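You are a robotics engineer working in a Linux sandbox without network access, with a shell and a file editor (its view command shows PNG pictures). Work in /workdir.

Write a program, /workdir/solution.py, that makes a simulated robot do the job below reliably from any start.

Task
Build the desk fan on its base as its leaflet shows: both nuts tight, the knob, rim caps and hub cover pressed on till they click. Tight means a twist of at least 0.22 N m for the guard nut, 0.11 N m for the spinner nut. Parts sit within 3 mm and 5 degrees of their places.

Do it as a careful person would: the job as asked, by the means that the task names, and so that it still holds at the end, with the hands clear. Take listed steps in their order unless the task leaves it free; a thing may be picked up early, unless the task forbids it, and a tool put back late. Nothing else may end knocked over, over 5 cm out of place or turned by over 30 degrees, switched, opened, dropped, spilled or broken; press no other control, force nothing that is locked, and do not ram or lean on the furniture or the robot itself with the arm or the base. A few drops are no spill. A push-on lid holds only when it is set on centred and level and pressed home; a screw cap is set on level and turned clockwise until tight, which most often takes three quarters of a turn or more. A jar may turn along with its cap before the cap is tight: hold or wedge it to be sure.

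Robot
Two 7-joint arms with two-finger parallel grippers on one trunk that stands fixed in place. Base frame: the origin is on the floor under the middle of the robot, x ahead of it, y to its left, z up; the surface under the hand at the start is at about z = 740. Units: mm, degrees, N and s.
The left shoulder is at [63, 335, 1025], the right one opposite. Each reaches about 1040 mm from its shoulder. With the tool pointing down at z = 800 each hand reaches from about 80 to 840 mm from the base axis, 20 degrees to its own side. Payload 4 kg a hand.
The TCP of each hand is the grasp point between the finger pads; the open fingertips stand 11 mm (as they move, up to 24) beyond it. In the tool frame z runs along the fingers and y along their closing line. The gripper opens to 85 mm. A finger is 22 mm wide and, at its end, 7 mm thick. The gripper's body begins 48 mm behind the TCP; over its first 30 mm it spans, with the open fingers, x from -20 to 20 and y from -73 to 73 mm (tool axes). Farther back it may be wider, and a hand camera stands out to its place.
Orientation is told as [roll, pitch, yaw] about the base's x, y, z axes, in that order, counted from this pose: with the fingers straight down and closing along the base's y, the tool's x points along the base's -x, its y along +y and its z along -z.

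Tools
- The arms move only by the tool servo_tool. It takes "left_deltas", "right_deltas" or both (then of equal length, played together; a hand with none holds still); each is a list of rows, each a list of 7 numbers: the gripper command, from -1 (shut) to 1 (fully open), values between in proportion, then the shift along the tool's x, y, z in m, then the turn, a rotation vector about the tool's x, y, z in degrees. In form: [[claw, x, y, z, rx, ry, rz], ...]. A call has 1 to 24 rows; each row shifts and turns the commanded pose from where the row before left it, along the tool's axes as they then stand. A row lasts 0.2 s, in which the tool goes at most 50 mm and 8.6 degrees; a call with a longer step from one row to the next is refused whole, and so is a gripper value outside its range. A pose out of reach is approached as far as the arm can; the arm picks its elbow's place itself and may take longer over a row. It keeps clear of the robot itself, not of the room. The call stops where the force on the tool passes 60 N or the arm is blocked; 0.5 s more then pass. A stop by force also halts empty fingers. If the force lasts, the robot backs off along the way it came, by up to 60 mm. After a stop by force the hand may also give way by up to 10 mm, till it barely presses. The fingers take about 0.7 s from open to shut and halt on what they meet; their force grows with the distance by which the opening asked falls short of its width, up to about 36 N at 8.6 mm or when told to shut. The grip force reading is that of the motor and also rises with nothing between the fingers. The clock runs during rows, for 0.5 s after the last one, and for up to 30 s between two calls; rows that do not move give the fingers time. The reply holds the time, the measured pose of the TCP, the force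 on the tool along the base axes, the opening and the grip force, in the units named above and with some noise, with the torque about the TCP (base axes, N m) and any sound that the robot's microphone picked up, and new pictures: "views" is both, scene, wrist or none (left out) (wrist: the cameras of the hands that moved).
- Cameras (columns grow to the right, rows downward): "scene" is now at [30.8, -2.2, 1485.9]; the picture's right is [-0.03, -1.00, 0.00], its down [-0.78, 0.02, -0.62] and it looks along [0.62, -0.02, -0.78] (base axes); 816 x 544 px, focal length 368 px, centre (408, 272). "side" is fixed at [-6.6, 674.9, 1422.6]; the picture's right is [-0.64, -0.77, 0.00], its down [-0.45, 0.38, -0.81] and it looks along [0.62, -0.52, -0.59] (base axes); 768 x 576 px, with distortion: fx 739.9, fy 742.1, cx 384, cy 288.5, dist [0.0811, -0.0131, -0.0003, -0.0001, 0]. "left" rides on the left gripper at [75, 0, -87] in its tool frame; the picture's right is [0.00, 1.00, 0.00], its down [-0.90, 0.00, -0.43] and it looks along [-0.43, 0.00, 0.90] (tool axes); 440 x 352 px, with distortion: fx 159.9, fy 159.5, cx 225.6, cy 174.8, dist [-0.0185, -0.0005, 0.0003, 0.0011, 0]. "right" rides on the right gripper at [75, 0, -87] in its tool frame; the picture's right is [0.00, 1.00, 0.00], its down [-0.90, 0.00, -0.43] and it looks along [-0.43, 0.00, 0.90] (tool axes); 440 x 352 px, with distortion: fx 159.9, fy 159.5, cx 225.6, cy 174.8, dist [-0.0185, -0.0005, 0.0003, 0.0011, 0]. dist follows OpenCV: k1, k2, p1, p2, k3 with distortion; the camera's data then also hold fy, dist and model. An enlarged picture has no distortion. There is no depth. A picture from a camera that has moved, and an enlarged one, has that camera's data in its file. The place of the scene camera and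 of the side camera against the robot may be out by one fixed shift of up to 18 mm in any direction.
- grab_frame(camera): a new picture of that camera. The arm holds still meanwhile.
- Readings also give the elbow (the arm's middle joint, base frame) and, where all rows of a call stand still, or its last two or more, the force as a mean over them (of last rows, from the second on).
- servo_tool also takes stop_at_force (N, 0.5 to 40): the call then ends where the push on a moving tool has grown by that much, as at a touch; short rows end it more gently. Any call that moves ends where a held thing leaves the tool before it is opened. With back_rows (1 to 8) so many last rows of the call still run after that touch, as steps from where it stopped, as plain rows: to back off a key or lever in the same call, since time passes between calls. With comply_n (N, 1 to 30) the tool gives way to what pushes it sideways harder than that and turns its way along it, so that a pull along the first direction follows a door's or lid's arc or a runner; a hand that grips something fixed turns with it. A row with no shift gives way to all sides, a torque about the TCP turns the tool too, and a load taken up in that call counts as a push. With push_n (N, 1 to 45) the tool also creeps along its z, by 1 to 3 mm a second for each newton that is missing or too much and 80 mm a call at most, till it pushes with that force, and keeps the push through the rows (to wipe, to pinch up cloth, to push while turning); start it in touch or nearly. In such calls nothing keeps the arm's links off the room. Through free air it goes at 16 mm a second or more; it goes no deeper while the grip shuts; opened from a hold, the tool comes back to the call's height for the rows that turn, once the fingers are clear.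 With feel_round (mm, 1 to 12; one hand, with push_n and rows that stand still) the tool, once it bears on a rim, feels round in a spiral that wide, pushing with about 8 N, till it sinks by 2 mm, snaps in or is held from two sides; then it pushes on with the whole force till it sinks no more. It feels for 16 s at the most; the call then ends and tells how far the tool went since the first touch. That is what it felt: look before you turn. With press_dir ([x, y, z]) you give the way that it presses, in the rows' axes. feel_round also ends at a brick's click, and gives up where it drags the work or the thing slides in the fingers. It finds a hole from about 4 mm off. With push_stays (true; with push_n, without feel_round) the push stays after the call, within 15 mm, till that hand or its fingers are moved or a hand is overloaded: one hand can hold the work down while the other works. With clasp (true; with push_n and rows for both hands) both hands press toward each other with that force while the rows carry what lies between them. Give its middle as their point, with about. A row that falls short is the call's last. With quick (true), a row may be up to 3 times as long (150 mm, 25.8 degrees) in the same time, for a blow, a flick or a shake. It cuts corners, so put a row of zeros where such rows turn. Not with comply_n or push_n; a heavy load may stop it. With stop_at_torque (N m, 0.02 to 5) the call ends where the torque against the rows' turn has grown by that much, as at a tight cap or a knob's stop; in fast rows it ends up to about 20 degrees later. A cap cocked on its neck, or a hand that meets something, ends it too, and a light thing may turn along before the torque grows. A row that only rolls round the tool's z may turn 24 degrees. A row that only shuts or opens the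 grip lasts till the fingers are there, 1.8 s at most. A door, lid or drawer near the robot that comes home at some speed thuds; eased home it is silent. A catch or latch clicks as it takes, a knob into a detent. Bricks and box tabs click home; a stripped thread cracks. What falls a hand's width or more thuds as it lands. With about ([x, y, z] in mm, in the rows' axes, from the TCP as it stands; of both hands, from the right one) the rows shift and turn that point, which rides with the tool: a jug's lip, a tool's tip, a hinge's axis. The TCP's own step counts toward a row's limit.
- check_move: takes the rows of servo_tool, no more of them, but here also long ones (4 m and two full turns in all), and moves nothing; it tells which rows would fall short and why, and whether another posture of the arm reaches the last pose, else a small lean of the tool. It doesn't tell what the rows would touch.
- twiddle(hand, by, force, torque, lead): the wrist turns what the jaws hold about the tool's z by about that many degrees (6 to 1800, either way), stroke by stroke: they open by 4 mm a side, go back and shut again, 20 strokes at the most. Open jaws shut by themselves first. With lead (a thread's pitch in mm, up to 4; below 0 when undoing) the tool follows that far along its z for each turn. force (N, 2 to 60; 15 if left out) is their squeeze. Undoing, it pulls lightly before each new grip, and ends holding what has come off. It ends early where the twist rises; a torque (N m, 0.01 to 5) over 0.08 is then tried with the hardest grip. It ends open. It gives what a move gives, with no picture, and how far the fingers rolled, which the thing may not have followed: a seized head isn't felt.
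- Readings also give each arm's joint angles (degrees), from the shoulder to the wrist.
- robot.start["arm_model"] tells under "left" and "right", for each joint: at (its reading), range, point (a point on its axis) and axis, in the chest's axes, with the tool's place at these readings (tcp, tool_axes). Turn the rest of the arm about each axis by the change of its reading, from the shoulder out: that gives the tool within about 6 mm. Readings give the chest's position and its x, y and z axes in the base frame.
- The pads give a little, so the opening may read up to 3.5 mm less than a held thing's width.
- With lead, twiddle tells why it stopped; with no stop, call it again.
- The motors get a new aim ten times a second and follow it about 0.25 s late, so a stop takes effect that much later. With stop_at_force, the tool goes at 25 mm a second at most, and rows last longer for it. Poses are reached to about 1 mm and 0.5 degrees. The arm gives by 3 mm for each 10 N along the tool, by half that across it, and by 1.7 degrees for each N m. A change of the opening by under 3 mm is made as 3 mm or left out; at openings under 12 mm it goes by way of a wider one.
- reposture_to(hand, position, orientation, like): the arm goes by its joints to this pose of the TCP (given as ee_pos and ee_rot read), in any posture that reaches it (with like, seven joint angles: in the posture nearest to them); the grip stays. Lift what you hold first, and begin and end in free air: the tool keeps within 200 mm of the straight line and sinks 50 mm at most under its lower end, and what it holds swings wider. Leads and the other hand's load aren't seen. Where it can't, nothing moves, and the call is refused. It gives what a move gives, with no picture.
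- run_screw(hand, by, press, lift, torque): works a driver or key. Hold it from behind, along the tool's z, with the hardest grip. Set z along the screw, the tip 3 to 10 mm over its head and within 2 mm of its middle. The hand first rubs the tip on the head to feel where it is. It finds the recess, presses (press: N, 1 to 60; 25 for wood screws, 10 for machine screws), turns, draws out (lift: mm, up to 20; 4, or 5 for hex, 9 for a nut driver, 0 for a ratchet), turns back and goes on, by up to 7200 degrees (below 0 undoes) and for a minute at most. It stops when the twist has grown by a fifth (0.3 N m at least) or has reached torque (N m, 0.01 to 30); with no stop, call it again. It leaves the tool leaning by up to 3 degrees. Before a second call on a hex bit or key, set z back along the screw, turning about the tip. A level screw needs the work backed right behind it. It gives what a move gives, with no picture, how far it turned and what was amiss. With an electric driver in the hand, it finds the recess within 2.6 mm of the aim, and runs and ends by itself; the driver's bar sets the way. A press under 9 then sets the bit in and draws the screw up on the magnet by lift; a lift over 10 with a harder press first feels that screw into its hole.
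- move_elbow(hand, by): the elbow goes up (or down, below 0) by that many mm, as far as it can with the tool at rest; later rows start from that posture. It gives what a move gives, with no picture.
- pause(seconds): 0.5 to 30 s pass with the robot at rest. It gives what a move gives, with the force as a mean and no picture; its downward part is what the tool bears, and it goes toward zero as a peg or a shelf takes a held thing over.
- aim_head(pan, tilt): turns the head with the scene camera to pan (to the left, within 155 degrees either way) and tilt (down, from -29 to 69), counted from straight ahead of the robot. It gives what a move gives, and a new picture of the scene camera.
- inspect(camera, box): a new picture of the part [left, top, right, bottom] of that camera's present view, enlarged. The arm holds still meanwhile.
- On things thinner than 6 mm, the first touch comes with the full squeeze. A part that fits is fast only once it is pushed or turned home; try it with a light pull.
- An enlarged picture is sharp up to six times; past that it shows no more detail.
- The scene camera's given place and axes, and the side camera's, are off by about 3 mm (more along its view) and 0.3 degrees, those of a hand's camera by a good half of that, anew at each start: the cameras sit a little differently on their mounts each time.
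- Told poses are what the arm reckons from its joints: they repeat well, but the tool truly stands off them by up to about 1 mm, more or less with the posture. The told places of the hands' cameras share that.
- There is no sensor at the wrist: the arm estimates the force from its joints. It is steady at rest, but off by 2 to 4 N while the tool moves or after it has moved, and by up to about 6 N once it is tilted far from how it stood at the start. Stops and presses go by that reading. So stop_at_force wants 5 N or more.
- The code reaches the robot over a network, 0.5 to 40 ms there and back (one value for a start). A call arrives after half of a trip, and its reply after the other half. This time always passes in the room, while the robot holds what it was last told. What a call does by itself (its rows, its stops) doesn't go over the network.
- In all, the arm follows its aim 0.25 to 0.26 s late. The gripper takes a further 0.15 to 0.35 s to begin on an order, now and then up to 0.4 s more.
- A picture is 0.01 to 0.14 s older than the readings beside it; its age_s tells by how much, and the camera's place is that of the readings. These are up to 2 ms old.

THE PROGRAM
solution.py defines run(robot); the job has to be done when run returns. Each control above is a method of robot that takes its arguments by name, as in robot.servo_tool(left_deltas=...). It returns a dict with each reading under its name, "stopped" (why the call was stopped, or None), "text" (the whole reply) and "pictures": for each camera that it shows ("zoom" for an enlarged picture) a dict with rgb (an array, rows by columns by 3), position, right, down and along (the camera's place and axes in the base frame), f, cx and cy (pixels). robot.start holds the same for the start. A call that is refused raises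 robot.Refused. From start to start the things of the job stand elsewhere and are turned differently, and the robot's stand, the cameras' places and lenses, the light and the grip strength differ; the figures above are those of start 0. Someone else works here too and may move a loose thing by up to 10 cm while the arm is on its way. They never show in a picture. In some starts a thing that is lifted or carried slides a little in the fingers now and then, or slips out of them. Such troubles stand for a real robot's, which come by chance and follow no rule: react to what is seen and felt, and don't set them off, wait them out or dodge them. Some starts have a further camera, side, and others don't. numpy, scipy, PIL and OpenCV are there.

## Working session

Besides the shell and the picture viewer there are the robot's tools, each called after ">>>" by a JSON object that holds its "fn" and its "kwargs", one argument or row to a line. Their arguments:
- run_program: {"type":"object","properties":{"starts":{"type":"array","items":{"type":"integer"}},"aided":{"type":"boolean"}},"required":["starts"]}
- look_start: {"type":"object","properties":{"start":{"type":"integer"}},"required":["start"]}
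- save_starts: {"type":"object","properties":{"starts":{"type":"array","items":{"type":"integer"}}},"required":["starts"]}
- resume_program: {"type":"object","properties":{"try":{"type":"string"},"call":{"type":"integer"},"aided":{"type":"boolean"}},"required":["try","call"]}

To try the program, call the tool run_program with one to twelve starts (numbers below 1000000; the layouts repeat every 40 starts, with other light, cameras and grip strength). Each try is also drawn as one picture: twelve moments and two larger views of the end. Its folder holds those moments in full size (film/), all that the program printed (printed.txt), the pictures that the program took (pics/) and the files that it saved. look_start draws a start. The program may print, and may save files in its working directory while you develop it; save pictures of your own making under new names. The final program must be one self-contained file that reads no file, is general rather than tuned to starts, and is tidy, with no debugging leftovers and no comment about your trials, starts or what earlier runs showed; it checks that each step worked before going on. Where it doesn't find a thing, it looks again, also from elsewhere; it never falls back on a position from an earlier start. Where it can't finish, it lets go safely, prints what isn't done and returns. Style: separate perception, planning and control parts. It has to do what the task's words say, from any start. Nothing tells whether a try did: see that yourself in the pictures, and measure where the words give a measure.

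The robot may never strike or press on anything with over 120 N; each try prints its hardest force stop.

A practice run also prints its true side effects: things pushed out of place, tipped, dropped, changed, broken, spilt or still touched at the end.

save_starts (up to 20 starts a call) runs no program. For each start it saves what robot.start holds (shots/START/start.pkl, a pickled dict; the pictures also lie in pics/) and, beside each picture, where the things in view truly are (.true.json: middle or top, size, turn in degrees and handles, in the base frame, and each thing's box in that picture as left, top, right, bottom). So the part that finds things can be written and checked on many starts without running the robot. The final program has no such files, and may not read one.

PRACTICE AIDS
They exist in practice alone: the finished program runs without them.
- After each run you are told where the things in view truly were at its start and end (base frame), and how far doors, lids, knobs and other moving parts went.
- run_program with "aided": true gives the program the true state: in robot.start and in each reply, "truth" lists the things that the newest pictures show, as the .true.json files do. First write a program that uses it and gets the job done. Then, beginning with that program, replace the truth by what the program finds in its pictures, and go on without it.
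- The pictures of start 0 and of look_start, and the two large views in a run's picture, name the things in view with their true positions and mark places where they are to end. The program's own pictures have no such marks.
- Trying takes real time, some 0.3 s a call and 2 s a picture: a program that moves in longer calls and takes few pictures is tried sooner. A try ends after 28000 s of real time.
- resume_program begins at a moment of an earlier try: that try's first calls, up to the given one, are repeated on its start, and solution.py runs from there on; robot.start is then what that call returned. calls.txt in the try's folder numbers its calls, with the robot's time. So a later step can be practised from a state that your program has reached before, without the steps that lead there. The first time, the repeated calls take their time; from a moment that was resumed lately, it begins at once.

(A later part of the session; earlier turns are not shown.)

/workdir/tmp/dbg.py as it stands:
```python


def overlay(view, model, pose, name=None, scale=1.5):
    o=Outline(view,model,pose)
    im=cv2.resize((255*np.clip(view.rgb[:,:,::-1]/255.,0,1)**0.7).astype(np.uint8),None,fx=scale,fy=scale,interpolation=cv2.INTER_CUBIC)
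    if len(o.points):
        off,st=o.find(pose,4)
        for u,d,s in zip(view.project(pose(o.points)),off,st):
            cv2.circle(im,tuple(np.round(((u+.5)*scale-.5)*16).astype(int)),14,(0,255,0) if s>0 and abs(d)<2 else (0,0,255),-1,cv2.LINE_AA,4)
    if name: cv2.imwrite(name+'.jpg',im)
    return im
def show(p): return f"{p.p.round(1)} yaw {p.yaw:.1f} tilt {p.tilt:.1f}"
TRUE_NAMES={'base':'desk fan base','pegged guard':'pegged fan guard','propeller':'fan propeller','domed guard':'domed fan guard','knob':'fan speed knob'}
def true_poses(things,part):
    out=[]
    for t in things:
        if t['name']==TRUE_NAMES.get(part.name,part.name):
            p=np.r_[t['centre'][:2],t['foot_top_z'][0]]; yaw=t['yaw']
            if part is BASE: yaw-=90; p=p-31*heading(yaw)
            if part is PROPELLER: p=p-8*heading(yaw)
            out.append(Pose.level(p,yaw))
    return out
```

>>> {"fn": "run_program", "kwargs": {
  "starts": [384,385,386,387,388,389,390,391,392,393,394,395]
}}

```text
start 384: the program ran to its end; ended at 861 s after 419 calls; force stops 0; side effects: none; picture: runs/079_start384/film.png
truly, at the start (base frame, mm): desk fan base middle [671.0, -86.0, 818.0], turned -87.0 degrees; pegged fan guard middle [691.0, 135.0, 770.0], turned -90.0 degrees; fan propeller middle [451.0, -230.0, 753.0], turned -151.0 degrees; domed fan guard middle [716.0, -458.0, 767.0], turned 175.0 degrees; guard nut middle [746.0, 275.0, 750.0], turned -90.0 degrees; spinner nut middle [676.0, 275.0, 751.0], turned -90.0 degrees; rim cap middle [559.0, 220.0, 751.0], turned -90.0 degrees; rim cap middle [559.0, 170.0, 751.0], turned -90.0 degrees; rim cap middle [559.0, 120.0, 751.0], turned -90.0 degrees; rim cap middle [559.0, 70.0, 751.0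], turned -90.0 degrees; hub cover middle [770.0, -273.0, 752.0], turned 139.0 degrees; fan speed knob middle [517.0, 367.0, 748.0], turned 154.0 degrees; fan blade tray middle [661.0, -384.0, 745.0], turned -92.0 degrees; fan nuts tray middle [661.0, 175.0, 745.0], turned -90.0 degrees; desk fan leaflet middle [923.0, -362.0, 873.0], turned -90.0 degrees
truly, at the end (base frame, mm): desk fan base middle [383.0, -46.0, 818.0], turned -86.0 degrees; pegged fan guard middle [414.0, -44.0, 866.0], turned -177.0 degrees; fan propeller middle [408.0, -49.0, 874.0], turned -137.0 degrees; domed fan guard middle [414.0, -43.0, 899.0], turned -88.0 degrees; guard nut middle [414.0, -44.0, 851.0], turned -138.0 degrees; spinner nut middle [414.0, -44.0, 895.0], turned -127.0 degrees; rim cap middle [347.0, 17.0, 890.0], turned -117.0 degrees; rim cap middle [474.0, 23.0, 890.0], turned -33.0 degrees; rim cap middle [480.0, -104.0, 890.0], turned -119.0 degrees; rim cap middle [353.0, -110.0, 890.0], turned 152.0 degrees; hub cover middle [414.0, -43.0, 919.0], turned 20.0 degrees; fan speed knob middle [309.0, -50.0, 776.0], turned 112.0 degrees; stock card middle [140.0, -717.0, 851.0], turned -176.0 degrees; fan blade tray middle [661.0, -384.0, 745.0], turned -92.0 degrees
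Fitted the knob.
Trouble: the pegged guard is not where it was.
Fitted the pegged guard.
Fitted the guard nut.
Fitted the propeller.
Fitted the spinner nut.
Fitted the domed guard.
Fitted the rim cap.
Fitted the rim cap.
Fitted the rim cap.
Fitted the rim cap.
Fitted the hub cover.

start 385: the program ran to its end; ended at 808 s after 397 calls; force stops 0; side effects: none; picture: runs/079_start385/film.png
truly, at the start (base frame, mm): desk fan base middle [572.0, 44.0, 818.0], turned -89.0 degrees; pegged fan guard middle [608.0, 278.0, 770.0], turned -85.0 degrees; fan propeller middle [532.0, -195.0, 757.0], turned -85.0 degrees; domed fan guard middle [642.0, -335.0, 767.0], turned -85.0 degrees; guard nut middle [651.0, 422.0, 750.0], turned -85.0 degrees; spinner nut middle [581.0, 416.0, 751.0], turned -85.0 degrees; rim cap middle [469.0, 352.0, 751.0], turned -85.0 degrees; rim cap middle [473.0, 302.0, 751.0], turned -85.0 degrees; rim cap middle [477.0, 252.0, 751.0], turned -85.0 degrees; rim cap middle [481.0, 202.0, 751.0], turned -85.0 degrees; hub cover middle [506.0, -420.0, 752.0], turned -120.0 degrees; fan speed knob middle [471.0, 425.0, 752.0], turned 19.0 degrees; fan nuts tray middle [574.0, 315.0, 745.0], turned -85.0 degrees; fan blade tray middle [593.0, -267.0, 745.0], turned -85.0 degrees
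truly, at the end (base frame, mm): desk fan base middle [493.0, 10.0, 818.0], turned -90.0 degrees; pegged fan guard middle [523.0, 11.0, 866.0], turned -90.0 degrees; fan propeller middle [527.0, 3.0, 874.0], turned -69.0 degrees; domed fan guard middle [524.0, 10.0, 899.0], turned -90.0 degrees; guard nut middle [524.0, 10.0, 851.0], turned -117.0 degrees; spinner nut middle [524.0, 10.0, 895.0], turned -129.0 degrees; rim cap middle [460.0, 74.0, 890.0], turned -135.0 degrees; rim cap middle [587.0, 74.0, 890.0], turned -36.0 degrees; rim cap middle [587.0, -53.0, 890.0], turned -120.0 degrees; rim cap middle [460.0, -53.0, 890.0], turned -33.0 degrees; hub cover middle [524.0, 10.0, 919.0], turned -23.0 degrees; fan speed knob middle [419.0, 10.0, 776.0], turned -106.0 degrees; stock card middle [90.0, -617.0, 851.0], turned -176.0 degrees; fan nuts tray middle [574.0, 315.0, 745.0], turned -85.0 degrees
Fitted the knob.
Fitted the pegged guard.
Fitted the guard nut.
Fitted the propeller.
Fitted the spinner nut.
Fitted the domed guard.
Fitted the rim cap.
Fitted the rim cap.
Fitted the rim cap.
Fitted the rim cap.
Fitted the hub cover.

start 386: the program ran to its end; ended at 3814 s after 726 calls; force stops 0; side effects: none; picture: runs/079_start386/film.png
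truly, at the start (base frame, mm): desk fan base middle [625.0, 24.0, 818.0], turned -94.0 degrees; pegged fan guard middle [682.0, 223.0, 770.0], turned -89.0 degrees; fan propeller middle [603.0, -187.0, 757.0], turned -92.0 degrees; domed fan guard middle [696.0, -339.0, 767.0], turned -92.0 degrees; guard nut middle [735.0, 364.0, 750.0], turned -89.0 degrees; spinner nut middle [665.0, 363.0, 751.0], turned -89.0 degrees; rim cap middle [549.0, 306.0, 751.0], turned -89.0 degrees; rim cap middle [550.0, 256.0, 751.0], turned -89.0 degrees; rim cap middle [551.0, 206.0, 751.0], turned -89.0 degrees; rim cap middle [552.0, 156.0, 751.0], turned -89.0 degrees; hub cover middle [561.0, -390.0, 752.0], turned -27.0 degrees; fan speed knob middle [552.0, 472.0, 748.0], turned 19.0 degrees; fan blade tray middle [655.0, -266.0, 745.0], turned -92.0 degrees; fan nuts tray middle [652.0, 263.0, 745.0], turned -89.0 degrees
truly, at the end (base frame, mm): desk fan base middle [434.0, -19.0, 818.0], turned -94.0 degrees; pegged fan guard middle [465.0, -21.0, 866.0], turned -93.0 degrees; fan propeller middle [468.0, -29.0, 874.0], turned -69.0 degrees; domed fan guard middle [560.0, -109.0, 838.0], turned 16.0 degrees; guard nut middle [465.0, -21.0, 851.0], turned -126.0 degrees; spinner nut middle [465.0, -21.0, 895.0], turned -121.0 degrees; rim cap middle [549.0, 306.0, 751.0], turned -89.0 degrees; rim cap middle [550.0, 256.0, 751.0], turned -89.0 degrees; rim cap middle [551.0, 206.0, 751.0], turned -89.0 degrees; rim cap middle [552.0, 156.0, 751.0], turned -89.0 degrees; hub cover middle [561.0, -390.0, 752.0], turned -27.0 degrees; fan speed knob middle [361.0, -14.0, 776.0], turned -45.0 degrees; stock card middle [140.0, -617.0, 851.0], turned -176.0 degrees
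Fitted the knob.
Fitted the pegged guard.
Fitted the guard nut.
Fitted the propeller.
Fitted the spinner nut.
Trouble: the right arm was stopped: stopped in row 3 (right hand): the held thing left the tool; the commanded pose is now the measured one.
Trouble: the domed guard is not where it was.
Trouble: the domed guard is not where it was.
Trouble: the domed guard is not where it was.
Trouble: the domed guard is not where it was.
Trouble: the domed guard is not where it was.
Trouble: the domed guard is not where it was.
Trouble: the domed guard is not where it was.
Not done: domed guard, rim cap, rim cap, rim cap, rim cap, hub cover.

start 387: the program ran to its end; ended at 842 s after 415 calls; force stops 0; side effects: none; picture: runs/079_start387/film.png
truly, at the start (base frame, mm): desk fan base middle [685.0, -79.0, 818.0], turned -98.0 degrees; pegged fan guard middle [711.0, 131.0, 770.0], turned -88.0 degrees; fan propeller middle [658.0, -295.0, 757.0], turned -92.0 degrees; domed fan guard middle [751.0, -447.0, 767.0], turned -92.0 degrees; guard nut middle [762.0, 272.0, 750.0], turned -88.0 degrees; spinner nut middle [692.0, 270.0, 751.0], turned -88.0 degrees; rim cap middle [577.0, 212.0, 751.0], turned -88.0 degrees; rim cap middle [578.0, 162.0, 751.0], turned -88.0 degrees; rim cap middle [579.0, 112.0, 751.0], turned -88.0 degrees; rim cap middle [581.0, 62.0, 751.0], turned -88.0 degrees; hub cover middle [591.0, -424.0, 752.0], turned -41.0 degrees; fan speed knob middle [633.0, 376.0, 748.0], turned 63.0 degrees; fan blade tray middle [711.0, -374.0, 745.0], turned -92.0 degrees; fan nuts tray middle [680.0, 170.0, 745.0], turned -88.0 degrees
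truly, at the end (base frame, mm): desk fan base middle [434.0, -78.0, 818.0], turned -98.0 degrees; pegged fan guard middle [465.0, -82.0, 866.0], turned -98.0 degrees; fan propeller middle [468.0, -89.0, 874.0], turned -63.0 degrees; domed fan guard middle [465.0, -82.0, 899.0], turned -8.0 degrees; guard nut middle [465.0, -82.0, 851.0], turned -148.0 degrees; spinner nut middle [465.0, -82.0, 895.0], turned -134.0 degrees; rim cap middle [411.0, -10.0, 890.0], turned -136.0 degrees; rim cap middle [537.0, -28.0, 890.0], turned -31.0 degrees; rim cap middle [519.0, -154.0, 890.0], turned -120.0 degrees; rim cap middle [393.0, -136.0, 890.0], turned 152.0 degrees; hub cover middle [465.0, -82.0, 919.0], turned -13.0 degrees; fan speed knob middle [361.0, -68.0, 776.0], turned 4.0 degrees; stock card middle [190.0, -717.0, 851.0], turned -176.0 degrees
Fitted the knob.
Fitted the pegged guard.
Fitted the guard nut.
Fitted the propeller.
Fitted the spinner nut.
Fitted the domed guard.
Fitted the rim cap.
Fitted the rim cap.
Fitted the rim cap.
Fitted the rim cap.
Fitted the hub cover.

start 388: the program ran to its end; ended at 816 s after 399 calls; force stops 0; side effects: none; picture: runs/079_start388/film.png
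truly, at the start (base frame, mm): desk fan base middle [575.0, 78.0, 818.0], turned -99.0 degrees; pegged fan guard middle [641.0, 285.0, 770.0], turned -90.0 degrees; fan propeller middle [555.0, -125.0, 757.0], turned -93.0 degrees; domed fan guard middle [646.0, -278.0, 767.0], turned -93.0 degrees; guard nut middle [696.0, 425.0, 750.0], turned -90.0 degrees; spinner nut middle [626.0, 425.0, 751.0], turned -90.0 degrees; rim cap middle [509.0, 370.0, 751.0], turned -90.0 degrees; rim cap middle [509.0, 320.0, 751.0], turned -90.0 degrees; rim cap middle [509.0, 270.0, 751.0], turned -90.0 degrees; rim cap middle [509.0, 220.0, 751.0], turned -90.0 degrees; hub cover middle [497.0, -344.0, 752.0], turned 30.0 degrees; fan speed knob middle [501.0, 532.0, 748.0], turned 94.0 degrees; fan nuts tray middle [611.0, 325.0, 745.0], turned -90.0 degrees; fan blade tray middle [607.0, -204.0, 745.0], turned -93.0 degrees
truly, at the end (base frame, mm): desk fan base middle [398.0, 50.0, 818.0], turned -98.0 degrees; pegged fan guard middle [429.0, 45.0, 866.0], turned -98.0 degrees; fan propeller middle [431.0, 38.0, 874.0], turned -75.0 degrees; domed fan guard middle [429.0, 46.0, 899.0], turned -98.0 degrees; guard nut middle [429.0, 46.0, 851.0], turned -142.0 degrees; spinner nut middle [429.0, 46.0, 895.0], turned -136.0 degrees; rim cap middle [375.0, 117.0, 890.0], turned -140.0 degrees; rim cap middle [501.0, 99.0, 890.0], turned -55.0 degrees; rim cap middle [483.0, -27.0, 890.0], turned -129.0 degrees; rim cap middle [357.0, -9.0, 890.0], turned -43.0 degrees; hub cover middle [429.0, 46.0, 919.0], turned 5.0 degrees; fan speed knob middle [325.0, 61.0, 776.0], turned 36.0 degrees; stock card middle [90.0, -567.0, 851.0], turned -176.0 degrees; fan nuts tray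 middle [611.0, 325.0, 745.0], turned -90.0 degrees
Fitted the knob.
Fitted the pegged guard.
Fitted the guard nut.
Fitted the propeller.
Fitted the spinner nut.
Fitted the domed guard.
Fitted the rim cap.
Fitted the rim cap.
Fitted the rim cap.
Fitted the rim cap.
Fitted the hub cover.

start 389: the program ran to its end; ended at 868 s after 431 calls; force stops 0; side effects: none; picture: runs/079_start389/film.png
truly, at the start (base frame, mm): desk fan base middle [741.0, -26.0, 818.0], turned -91.0 degrees; pegged fan guard middle [725.0, 177.0, 770.0], turned -90.0 degrees; fan propeller middle [521.0, -214.0, 756.0], turned -73.0 degrees; domed fan guard middle [733.0, -402.0, 767.0], turned -89.0 degrees; guard nut middle [780.0, 317.0, 750.0], turned -90.0 degrees; spinner nut middle [710.0, 317.0, 751.0], turned -90.0 degrees; rim cap middle [593.0, 262.0, 751.0], turned -90.0 degrees; rim cap middle [593.0, 212.0, 751.0], turned -90.0 degrees; rim cap middle [593.0, 162.0, 751.0], turned -90.0 degrees; rim cap middle [593.0, 112.0, 751.0], turned -90.0 degrees; hub cover middle [767.0, -214.0, 752.0], turned 14.0 degrees; fan speed knob middle [576.0, 413.0, 748.0], turned 15.0 degrees
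truly, at the end (base frame, mm): desk fan base middle [432.0, -23.0, 818.0], turned -90.0 degrees; pegged fan guard middle [464.0, -23.0, 866.0], turned -90.0 degrees; fan propeller middle [466.0, -30.0, 874.0], turned -71.0 degrees; domed fan guard middle [464.0, -22.0, 899.0], turned 0.0 degrees; guard nut middle [463.0, -23.0, 851.0], turned -144.0 degrees; spinner nut middle [463.0, -23.0, 895.0], turned -134.0 degrees; rim cap middle [400.0, 41.0, 890.0], turned -137.0 degrees; rim cap middle [528.0, 40.0, 890.0], turned -35.0 degrees; rim cap middle [527.0, -87.0, 890.0], turned -119.0 degrees; rim cap middle [399.0, -86.0, 890.0], turned 145.0 degrees; hub cover middle [464.0, -22.0, 919.0], turned 47.0 degrees; fan speed knob middle [358.0, -22.0, 776.0], turned -40.0 degrees; stock card middle [190.0, -667.0, 851.0], turned -176.0 degrees
Fitted the knob.
Trouble: the left arm was stopped: stopped in row 5 (left hand): the held thing left the tool; the commanded pose is now the measured one.
Fitted the pegged guard.
Fitted the guard nut.
Fitted the propeller.
Fitted the spinner nut.
Fitted the domed guard.
Fitted the rim cap.
Fitted the rim cap.
Fitted the rim cap.
Fitted the rim cap.
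Fitted the hub cover.

start 390: the program ran to its end; ended at 882 s after 438 calls; force stops 0; side effects: none; picture: runs/079_start390/film.png
truly, at the start (base frame, mm): desk fan base middle [660.0, 8.0, 818.0], turned -82.0 degrees; pegged fan guard middle [674.0, 223.0, 770.0], turned -95.0 degrees; fan propeller middle [493.0, -267.0, 756.0], turned -102.0 degrees; domed fan guard middle [701.0, -349.0, 767.0], turned -89.0 degrees; guard nut middle [741.0, 357.0, 750.0], turned -95.0 degrees; spinner nut middle [671.0, 364.0, 751.0], turned -95.0 degrees; rim cap middle [550.0, 319.0, 751.0], turned -95.0 degrees; rim cap middle [545.0, 269.0, 751.0], turned -95.0 degrees; rim cap middle [541.0, 219.0, 751.0], turned -95.0 degrees; rim cap middle [536.0, 170.0, 751.0], turned -95.0 degrees; hub cover middle [728.0, -212.0, 752.0], turned -1.0 degrees; fan speed knob middle [576.0, 382.0, 752.0], turned 30.0 degrees; fan nuts tray middle [647.0, 265.0, 745.0], turned -95.0 degrees; fan blade tray middle [657.0, -277.0, 745.0], turned -89.0 degrees
truly, at the end (base frame, mm): desk fan base middle [479.0, -34.0, 818.0], turned -82.0 degrees; pegged fan guard middle [510.0, -30.0, 866.0], turned -82.0 degrees; fan propeller middle [513.0, -37.0, 874.0], turned -64.0 degrees; domed fan guard middle [510.0, -30.0, 899.0], turned 8.0 degrees; guard nut middle [510.0, -30.0, 851.0], turned -135.0 degrees; spinner nut middle [510.0, -30.0, 895.0], turned -131.0 degrees; rim cap middle [438.0, 23.0, 890.0], turned -123.0 degrees; rim cap middle [564.0, 42.0, 890.0], turned -36.0 degrees; rim cap middle [582.0, -84.0, 890.0], turned -116.0 degrees; rim cap middle [456.0, -103.0, 890.0], turned 165.0 degrees; hub cover middle [510.0, -30.0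, 919.0], turned -47.0 degrees; fan speed knob middle [406.0, -44.0, 776.0], turned -12.0 degrees; stock card middle [140.0, -617.0, 851.0], turned -176.0 degrees
Fitted the knob.
Fitted the pegged guard.
Fitted the guard nut.
Fitted the propeller.
Fitted the spinner nut.
Fitted the domed guard.
Trouble: the fingers did not get the rim cap.
Fitted the rim cap.
Fitted the rim cap.
Fitted the rim cap.
Fitted the rim cap.
Fitted the hub cover.

start 391: the program ran to its end; ended at 802 s after 403 calls; force stops 0; side effects: none; picture: runs/079_start391/film.png
truly, at the start (base frame, mm): desk fan base middle [672.0, -42.0, 818.0], turned -86.0 degrees; pegged fan guard middle [666.0, 175.0, 770.0], turned -95.0 degrees; fan propeller middle [613.0, -226.0, 757.0], turned -90.0 degrees; domed fan guard middle [711.0, -375.0, 767.0], turned -90.0 degrees; guard nut middle [732.0, 310.0, 750.0], turned -95.0 degrees; spinner nut middle [663.0, 315.0, 751.0], turned -95.0 degrees; rim cap middle [541.0, 270.0, 751.0], turned -95.0 degrees; rim cap middle [537.0, 220.0, 751.0], turned -95.0 degrees; rim cap middle [533.0, 170.0, 751.0], turned -95.0 degrees; rim cap middle [529.0, 121.0, 751.0], turned -95.0 degrees; hub cover middle [780.0, -254.0, 752.0], turned -74.0 degrees; fan speed knob middle [607.0, 449.0, 748.0], turned 52.0 degrees; fan blade tray middle [668.0, -303.0, 745.0], turned -90.0 degrees; fan nuts tray middle [639.0, 217.0, 745.0], turned -95.0 degrees
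truly, at the end (base frame, mm): desk fan base middle [441.0, -69.0, 818.0], turned -85.0 degrees; pegged fan guard middle [471.0, -67.0, 866.0], turned -85.0 degrees; fan propeller middle [474.0, -74.0, 874.0], turned -70.0 degrees; domed fan guard middle [472.0, -66.0, 899.0], turned -85.0 degrees; guard nut middle [471.0, -67.0, 851.0], turned -136.0 degrees; spinner nut middle [471.0, -67.0, 895.0], turned -138.0 degrees; rim cap middle [403.0, -8.0, 890.0], turned -119.0 degrees; rim cap middle [529.0, 2.0, 890.0], turned -34.0 degrees; rim cap middle [540.0, -125.0, 890.0], turned -109.0 degrees; rim cap middle [413.0, -135.0, 890.0], turned 149.0 degrees; hub cover middle [472.0, -66.0, 919.0], turned 136.0 degrees; fan speed knob middle [367.0, -75.0, 776.0], turned 1.0 degrees; stock card middle [140.0, -667.0, 851.0], turned -176.0 degrees
Fitted the knob.
Fitted the pegged guard.
Fitted the guard nut.
Fitted the propeller.
Fitted the spinner nut.
Fitted the domed guard.
Fitted the rim cap.
Fitted the rim cap.
Fitted the rim cap.
Fitted the rim cap.
Fitted the hub cover.

start 392: the program ran to its end; ended at 873 s after 421 calls; force stops 0; side effects: none; picture: runs/079_start392/film.png
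truly, at the start (base frame, mm): desk fan base middle [634.0, 66.0, 818.0], turned 95.0 degrees; pegged fan guard middle [611.0, 280.0, 770.0], turned -89.0 degrees; fan propeller middle [550.0, -170.0, 757.0], turned -92.0 degrees; domed fan guard middle [643.0, -322.0, 767.0], turned -92.0 degrees; guard nut middle [663.0, 421.0, 750.0], turned -89.0 degrees; spinner nut middle [593.0, 419.0, 751.0], turned -89.0 degrees; rim cap middle [477.0, 362.0, 751.0], turned -89.0 degrees; rim cap middle [478.0, 312.0, 751.0], turned -89.0 degrees; rim cap middle [480.0, 262.0, 751.0], turned -89.0 degrees; rim cap middle [481.0, 212.0, 751.0], turned -89.0 degrees; hub cover middle [493.0, -371.0, 752.0], turned 162.0 degrees; fan speed knob middle [499.0, 418.0, 752.0], turned 128.0 degrees; fan nuts tray middle [580.0, 319.0, 745.0], turned -89.0 degrees; fan blade tray middle [602.0, -249.0, 745.0], turned -92.0 degrees
truly, at the end (base frame, mm): desk fan base middle [542.0, 27.0, 818.0], turned 95.0 degrees; pegged fan guard middle [511.0, 24.0, 866.0], turned -84.0 degrees; fan propeller middle [514.0, 17.0, 874.0], turned -75.0 degrees; domed fan guard middle [511.0, 25.0, 899.0], turned 6.0 degrees; guard nut middle [512.0, 24.0, 851.0], turned -143.0 degrees; spinner nut middle [512.0, 24.0, 895.0], turned -139.0 degrees; rim cap middle [581.0, -33.0, 890.0], turned -126.0 degrees; rim cap middle [454.0, -46.0, 890.0], turned 138.0 degrees; rim cap middle [442.0, 81.0, 890.0], turned -126.0 degrees; rim cap middle [568.0, 94.0, 890.0], turned -17.0 degrees; hub cover middle [511.0, 25.0, 919.0], turned -160.0 degrees; fan speed knob middle [616.0, 34.0, 776.0], turned 94.0 degrees; stock card middle [90.0, -567.0, 851.0], turned -176.0 degrees; fan nuts tray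 middle [580.0, 319.0, 745.0], turned -89.0 degrees
Fitted the knob.
Fitted the pegged guard.
Fitted the guard nut.
Trouble: the fingers did not get the propeller.
Fitted the propeller.
Fitted the spinner nut.
Fitted the domed guard.
Fitted the rim cap.
Fitted the rim cap.
Fitted the rim cap.
Fitted the rim cap.
Fitted the hub cover.

start 393: the program ran to its end; ended at 813 s after 402 calls; force stops 0; side effects: none; picture: runs/079_start393/film.png
truly, at the start (base frame, mm): desk fan base middle [683.0, -25.0, 818.0], turned -90.0 degrees; pegged fan guard middle [729.0, 174.0, 770.0], turned -92.0 degrees; fan propeller middle [642.0, -221.0, 757.0], turned -87.0 degrees; domed fan guard middle [748.0, -365.0, 767.0], turned -87.0 degrees; guard nut middle [789.0, 312.0, 750.0], turned -92.0 degrees; spinner nut middle [719.0, 314.0, 751.0], turned -92.0 degrees; rim cap middle [600.0, 264.0, 751.0], turned -92.0 degrees; rim cap middle [598.0, 214.0, 751.0], turned -92.0 degrees; rim cap middle [596.0, 164.0, 751.0], turned -92.0 degrees; rim cap middle [594.0, 114.0, 751.0], turned -92.0 degrees; hub cover middle [808.0, -240.0, 752.0], turned 171.0 degrees; fan speed knob middle [597.0, 437.0, 748.0], turned -123.0 degrees; fan blade tray middle [701.0, -295.0, 745.0], turned -87.0 degrees; fan nuts tray middle [700.0, 215.0, 745.0], turned -92.0 degrees
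truly, at the end (base frame, mm): desk fan base middle [452.0, -46.0, 818.0], turned -89.0 degrees; pegged fan guard middle [483.0, -45.0, 866.0], turned -88.0 degrees; fan propeller middle [486.0, -53.0, 874.0], turned -71.0 degrees; domed fan guard middle [484.0, -45.0, 899.0], turned -88.0 degrees; guard nut middle [483.0, -46.0, 851.0], turned -140.0 degrees; spinner nut middle [483.0, -46.0, 895.0], turned -134.0 degrees; rim cap middle [418.0, 16.0, 890.0], turned -122.0 degrees; rim cap middle [545.0, 20.0, 890.0], turned -36.0 degrees; rim cap middle [549.0, -107.0, 890.0], turned -115.0 degrees; rim cap middle [422.0, -111.0, 890.0], turned 153.0 degrees; hub cover middle [484.0, -45.0, 919.0], turned 52.0 degrees; fan speed knob middle [378.0, -47.0, 776.0], turned -177.0 degrees; stock card middle [190.0, -667.0, 851.0], turned -176.0 degrees
Fitted the knob.
Fitted the pegged guard.
Fitted the guard nut.
Fitted the propeller.
Fitted the spinner nut.
Fitted the domed guard.
Fitted the rim cap.
Fitted the rim cap.
Fitted the rim cap.
Fitted the rim cap.
Fitted the hub cover.

start 394: the program ran to its end; ended at 849 s after 425 calls; force stops 0; side effects: none; picture: runs/079_start394/film.png
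truly, at the start (base frame, mm): desk fan base middle [578.0, 26.0, 818.0], turned -84.0 degrees; pegged fan guard middle [691.0, 235.0, 770.0], turned -90.0 degrees; fan propeller middle [582.0, -199.0, 757.0], turned -82.0 degrees; domed fan guard middle [699.0, -334.0, 767.0], turned -82.0 degrees; guard nut middle [746.0, 375.0, 750.0], turned -90.0 degrees; spinner nut middle [676.0, 375.0, 751.0], turned -90.0 degrees; rim cap middle [559.0, 320.0, 751.0], turned -90.0 degrees; rim cap middle [559.0, 270.0, 751.0], turned -90.0 degrees; rim cap middle [559.0, 220.0, 751.0], turned -90.0 degrees; rim cap middle [559.0, 170.0, 751.0], turned -90.0 degrees; hub cover middle [555.0, -352.0, 752.0], turned 27.0 degrees; fan speed knob middle [451.0, 386.0, 748.0], turned -169.0 degrees; fan blade tray middle [647.0, -268.0, 745.0], turned -82.0 degrees; fan nuts tray middle [661.0, 275.0, 745.0], turned -90.0 degrees
truly, at the end (base frame, mm): desk fan base middle [467.0, -21.0, 818.0], turned -83.0 degrees; pegged fan guard middle [497.0, -17.0, 866.0], turned -83.0 degrees; fan propeller middle [501.0, -25.0, 874.0], turned -65.0 degrees; domed fan guard middle [498.0, -17.0, 899.0], turned -83.0 degrees; guard nut middle [498.0, -18.0, 851.0], turned -145.0 degrees; spinner nut middle [498.0, -18.0, 895.0], turned -126.0 degrees; rim cap middle [426.0, 38.0, 890.0], turned -110.0 degrees; rim cap middle [553.0, 54.0, 890.0], turned -34.0 degrees; rim cap middle [568.0, -73.0, 890.0], turned -124.0 degrees; rim cap middle [442.0, -88.0, 890.0], turned 158.0 degrees; hub cover middle [498.0, -17.0, 919.0], turned 64.0 degrees; fan speed knob middle [393.0, -30.0, 776.0], turned 139.0 degrees; stock card middle [140.0, -617.0, 851.0], turned -176.0 degrees
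Fitted the knob.
Trouble: the left arm was stopped: stopped in row 6 (left hand): the held thing left the tool; the commanded pose is now the measured one.
Fitted the pegged guard.
Fitted the guard nut.
Fitted the propeller.
Fitted the spinner nut.
Fitted the domed guard.
Fitted the rim cap.
Fitted the rim cap.
Fitted the rim cap.
Fitted the rim cap.
Fitted the hub cover.

start 395: the program ran to its end; ended at 842 s after 417 calls; force stops 0; side effects: none; picture: runs/079_start395/film.png
truly, at the start (base frame, mm): desk fan base middle [695.0, 17.0, 818.0], turned -88.0 degrees; pegged fan guard middle [703.0, 224.0, 770.0], turned -92.0 degrees; fan propeller middle [552.0, -184.0, 757.0], turned 48.0 degrees; domed fan guard middle [741.0, -362.0, 767.0], turned -94.0 degrees; guard nut middle [762.0, 362.0, 750.0], turned -92.0 degrees; spinner nut middle [692.0, 364.0, 751.0], turned -92.0 degrees; rim cap middle [574.0, 312.0, 751.0], turned -92.0 degrees; rim cap middle [572.0, 262.0, 751.0], turned -92.0 degrees; rim cap middle [571.0, 212.0, 751.0], turned -92.0 degrees; rim cap middle [569.0, 162.0, 751.0], turned -92.0 degrees; hub cover middle [811.0, -192.0, 752.0], turned -102.0 degrees; fan speed knob middle [647.0, 471.0, 748.0], turned -129.0 degrees; fan nuts tray middle [674.0, 264.0, 745.0], turned -92.0 degrees; fan blade tray middle [704.0, -287.0, 745.0], turned -94.0 degrees
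truly, at the end (base frame, mm): desk fan base middle [454.0, -14.0, 818.0], turned -89.0 degrees; pegged fan guard middle [485.0, -13.0, 866.0], turned -88.0 degrees; fan propeller middle [486.0, -5.0, 874.0], turned 79.0 degrees; domed fan guard middle [485.0, -13.0, 899.0], turned -88.0 degrees; guard nut middle [485.0, -13.0, 851.0], turned -138.0 degrees; spinner nut middle [485.0, -13.0, 895.0], turned -138.0 degrees; rim cap middle [419.0, 49.0, 890.0], turned -135.0 degrees; rim cap middle [547.0, 53.0, 890.0], turned -31.0 degrees; rim cap middle [551.0, -75.0, 890.0], turned -127.0 degrees; rim cap middle [423.0, -79.0, 890.0], turned 148.0 degrees; hub cover middle [485.0, -13.0, 919.0], turned 143.0 degrees; fan speed knob middle [380.0, -16.0, 776.0], turned -179.0 degrees; stock card middle [190.0, -617.0, 851.0], turned -176.0 degrees
Fitted the knob.
Fitted the pegged guard.
Fitted the guard nut.
Fitted the propeller.
Fitted the spinner nut.
Fitted the domed guard.
Fitted the rim cap.
Fitted the rim cap.
Fitted the rim cap.
Fitted the rim cap.
Fitted the hub cover.
```

```bash
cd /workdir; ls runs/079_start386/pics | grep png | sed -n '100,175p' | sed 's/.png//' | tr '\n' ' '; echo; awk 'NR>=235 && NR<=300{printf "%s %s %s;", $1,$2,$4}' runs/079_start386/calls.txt
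```

```text
338_zoom 341_zoom 342_zoom 343_zoom 347_zoom 352_scene 353_zoom 354_zoom 356_zoom 358_zoom 360_zoom 361_zoom 362_zoom 363_zoom 364_zoom 365_zoom 367_zoom 368_zoom 369_zoom 371_zoom 372_zoom 373_zoom 375_zoom 376_zoom 377_zoom 378_zoom 382_zoom 383_zoom 384_zoom 385_zoom 386_zoom 387_zoom 388_zoom 389_zoom 390_zoom 392_zoom 395_zoom 396_zoom 397_zoom 398_zoom 400_zoom 405_scene 406_zoom 407_zoom 410_zoom 412_zoom 414_zoom 415_zoom 416_zoom 417_zoom 418_zoom 419_zoom 420_zoom 422_zoom 423_zoom 425_zoom 426_zoom 427_zoom 428_zoom 429_zoom 431_zoom 432_zoom 435_zoom 436_zoom 437_zoom 438_zoom 439_zoom 441_zoom 442_zoom 443_zoom 444_zoom 445_zoom 449_zoom 450_zoom 451_zoom 452_zoom 
235 563.3 servo_tool;236 564.2 servo_tool;237 569.7 servo_tool;238 572.2 servo_tool;239 572.2 inspect;240 576.1 servo_tool;241 576.1 inspect;242 577.5 servo_tool;243 579.8 servo_tool;244 581.5 servo_tool;245 583.2 servo_tool;246 584.6 servo_tool;247 587.7 servo_tool;248 587.7 inspect;249 587.9 inspect;250 589.2 servo_tool;251 589.9 servo_tool;252 590.6 servo_tool;253 593.7 servo_tool;254 594.7 aim_head;255 594.7 inspect;256 595.0 inspect;257 599.0 servo_tool;258 599.0 inspect;259 600.1 servo_tool;260 600.2 inspect;261 607.2 servo_tool;262 607.2 inspect;263 607.8 inspect;264 617.4 inspect;265 626.5 inspect;266 637.3 inspect;267 649.8 inspect;268 660.8 inspect;269 672.1 inspect;270 683.7 inspect;271 693.9 inspect;272 708.1 servo_tool;273 708.1 inspect;274 708.6 inspect;275 718.9 inspect;276 731.5 inspect;277 743.1 inspect;278 754.4 inspect;279 765.8 inspect;280 783.5 servo_tool;281 785.0 servo_tool;282 785.0 inspect;283 785.6 inspect;284 795.5 inspect;285 804.4 inspect;286 813.5 inspect;287 824.9 inspect;288 834.0 inspect;289 845.4 inspect;290 856.8 inspect;291 868.8 inspect;292 884.3 servo_tool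;293 886.6 servo_tool;294 886.6 inspect;295 887.2 inspect;296 897.4 inspect;297 912.7 servo_tool;298 914.6 servo_tool;299 914.6 inspect;300 927.7 servo_tool;
```

View /workdir/runs/079_start386/film.png

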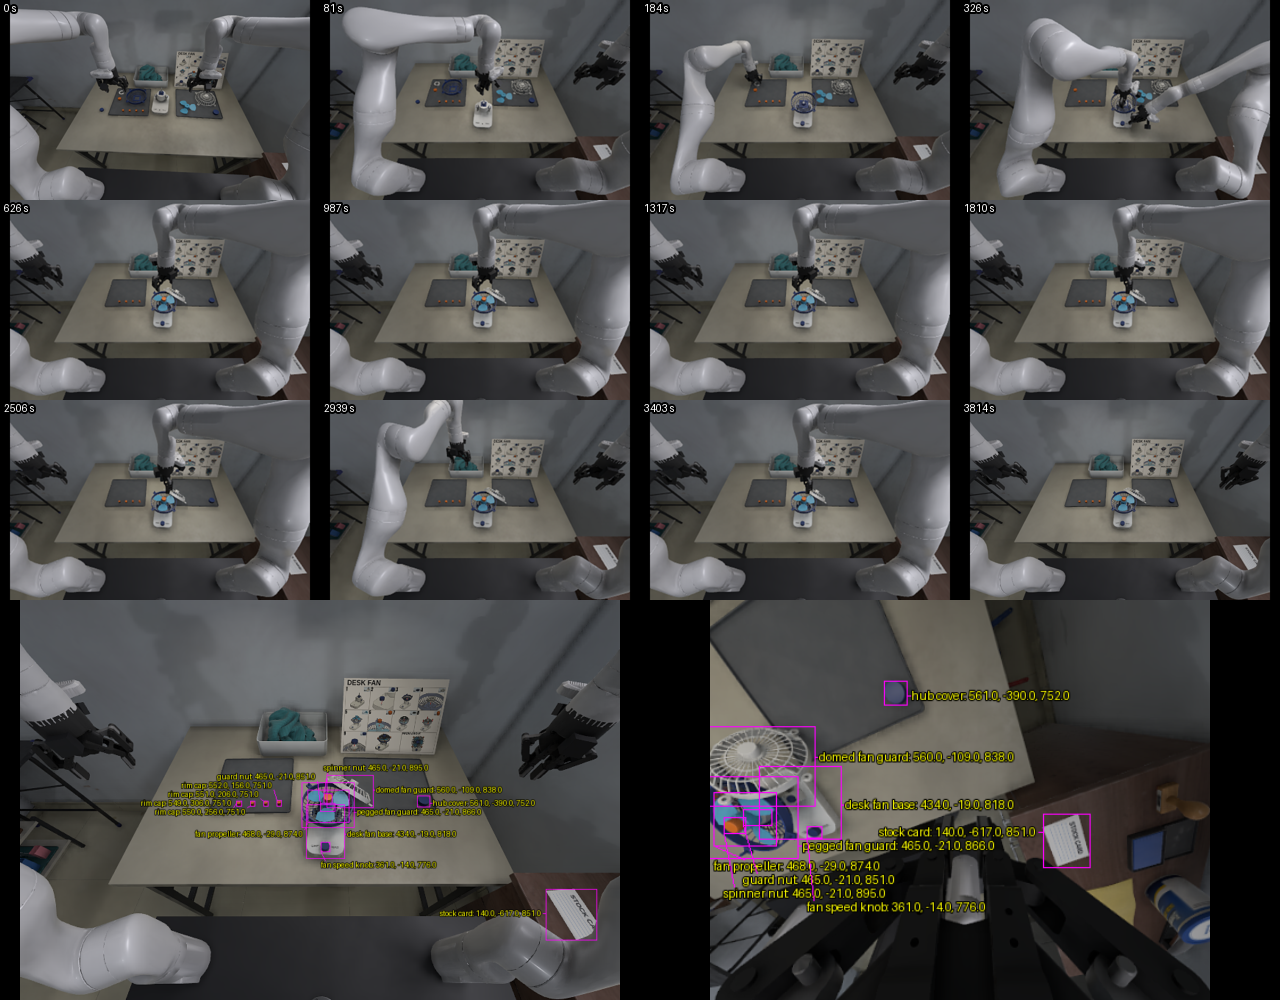

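```bash
cd /workdir; cmp solution.py bak/solution_077.py && echo same; wc -l solution.py src/*; cat mk.sh
```

```text
same
  2410 solution.py
    92 src/a_head.py
   139 src/b_solids.py
   158 src/c_parts.py
   205 src/d_fit.py
   235 src/e_survey.py
   212 src/f_measure.py
   452 src/g_plan.py
   317 src/h_control.py
   600 src/z_job.py
  4820 total
#!/bin/bash
# mk.sh [extra files]: concatenates the sources into solution.py; with extra files also the debug helpers
cd /workdir; if [ -n "$1" ]; then cat src/[a-z]_*.py tmp/dbg.py "$@" > solution.py; else cat src/[a-z]_*.py > solution.py; fi
python3 -m py_compile solution.py
```

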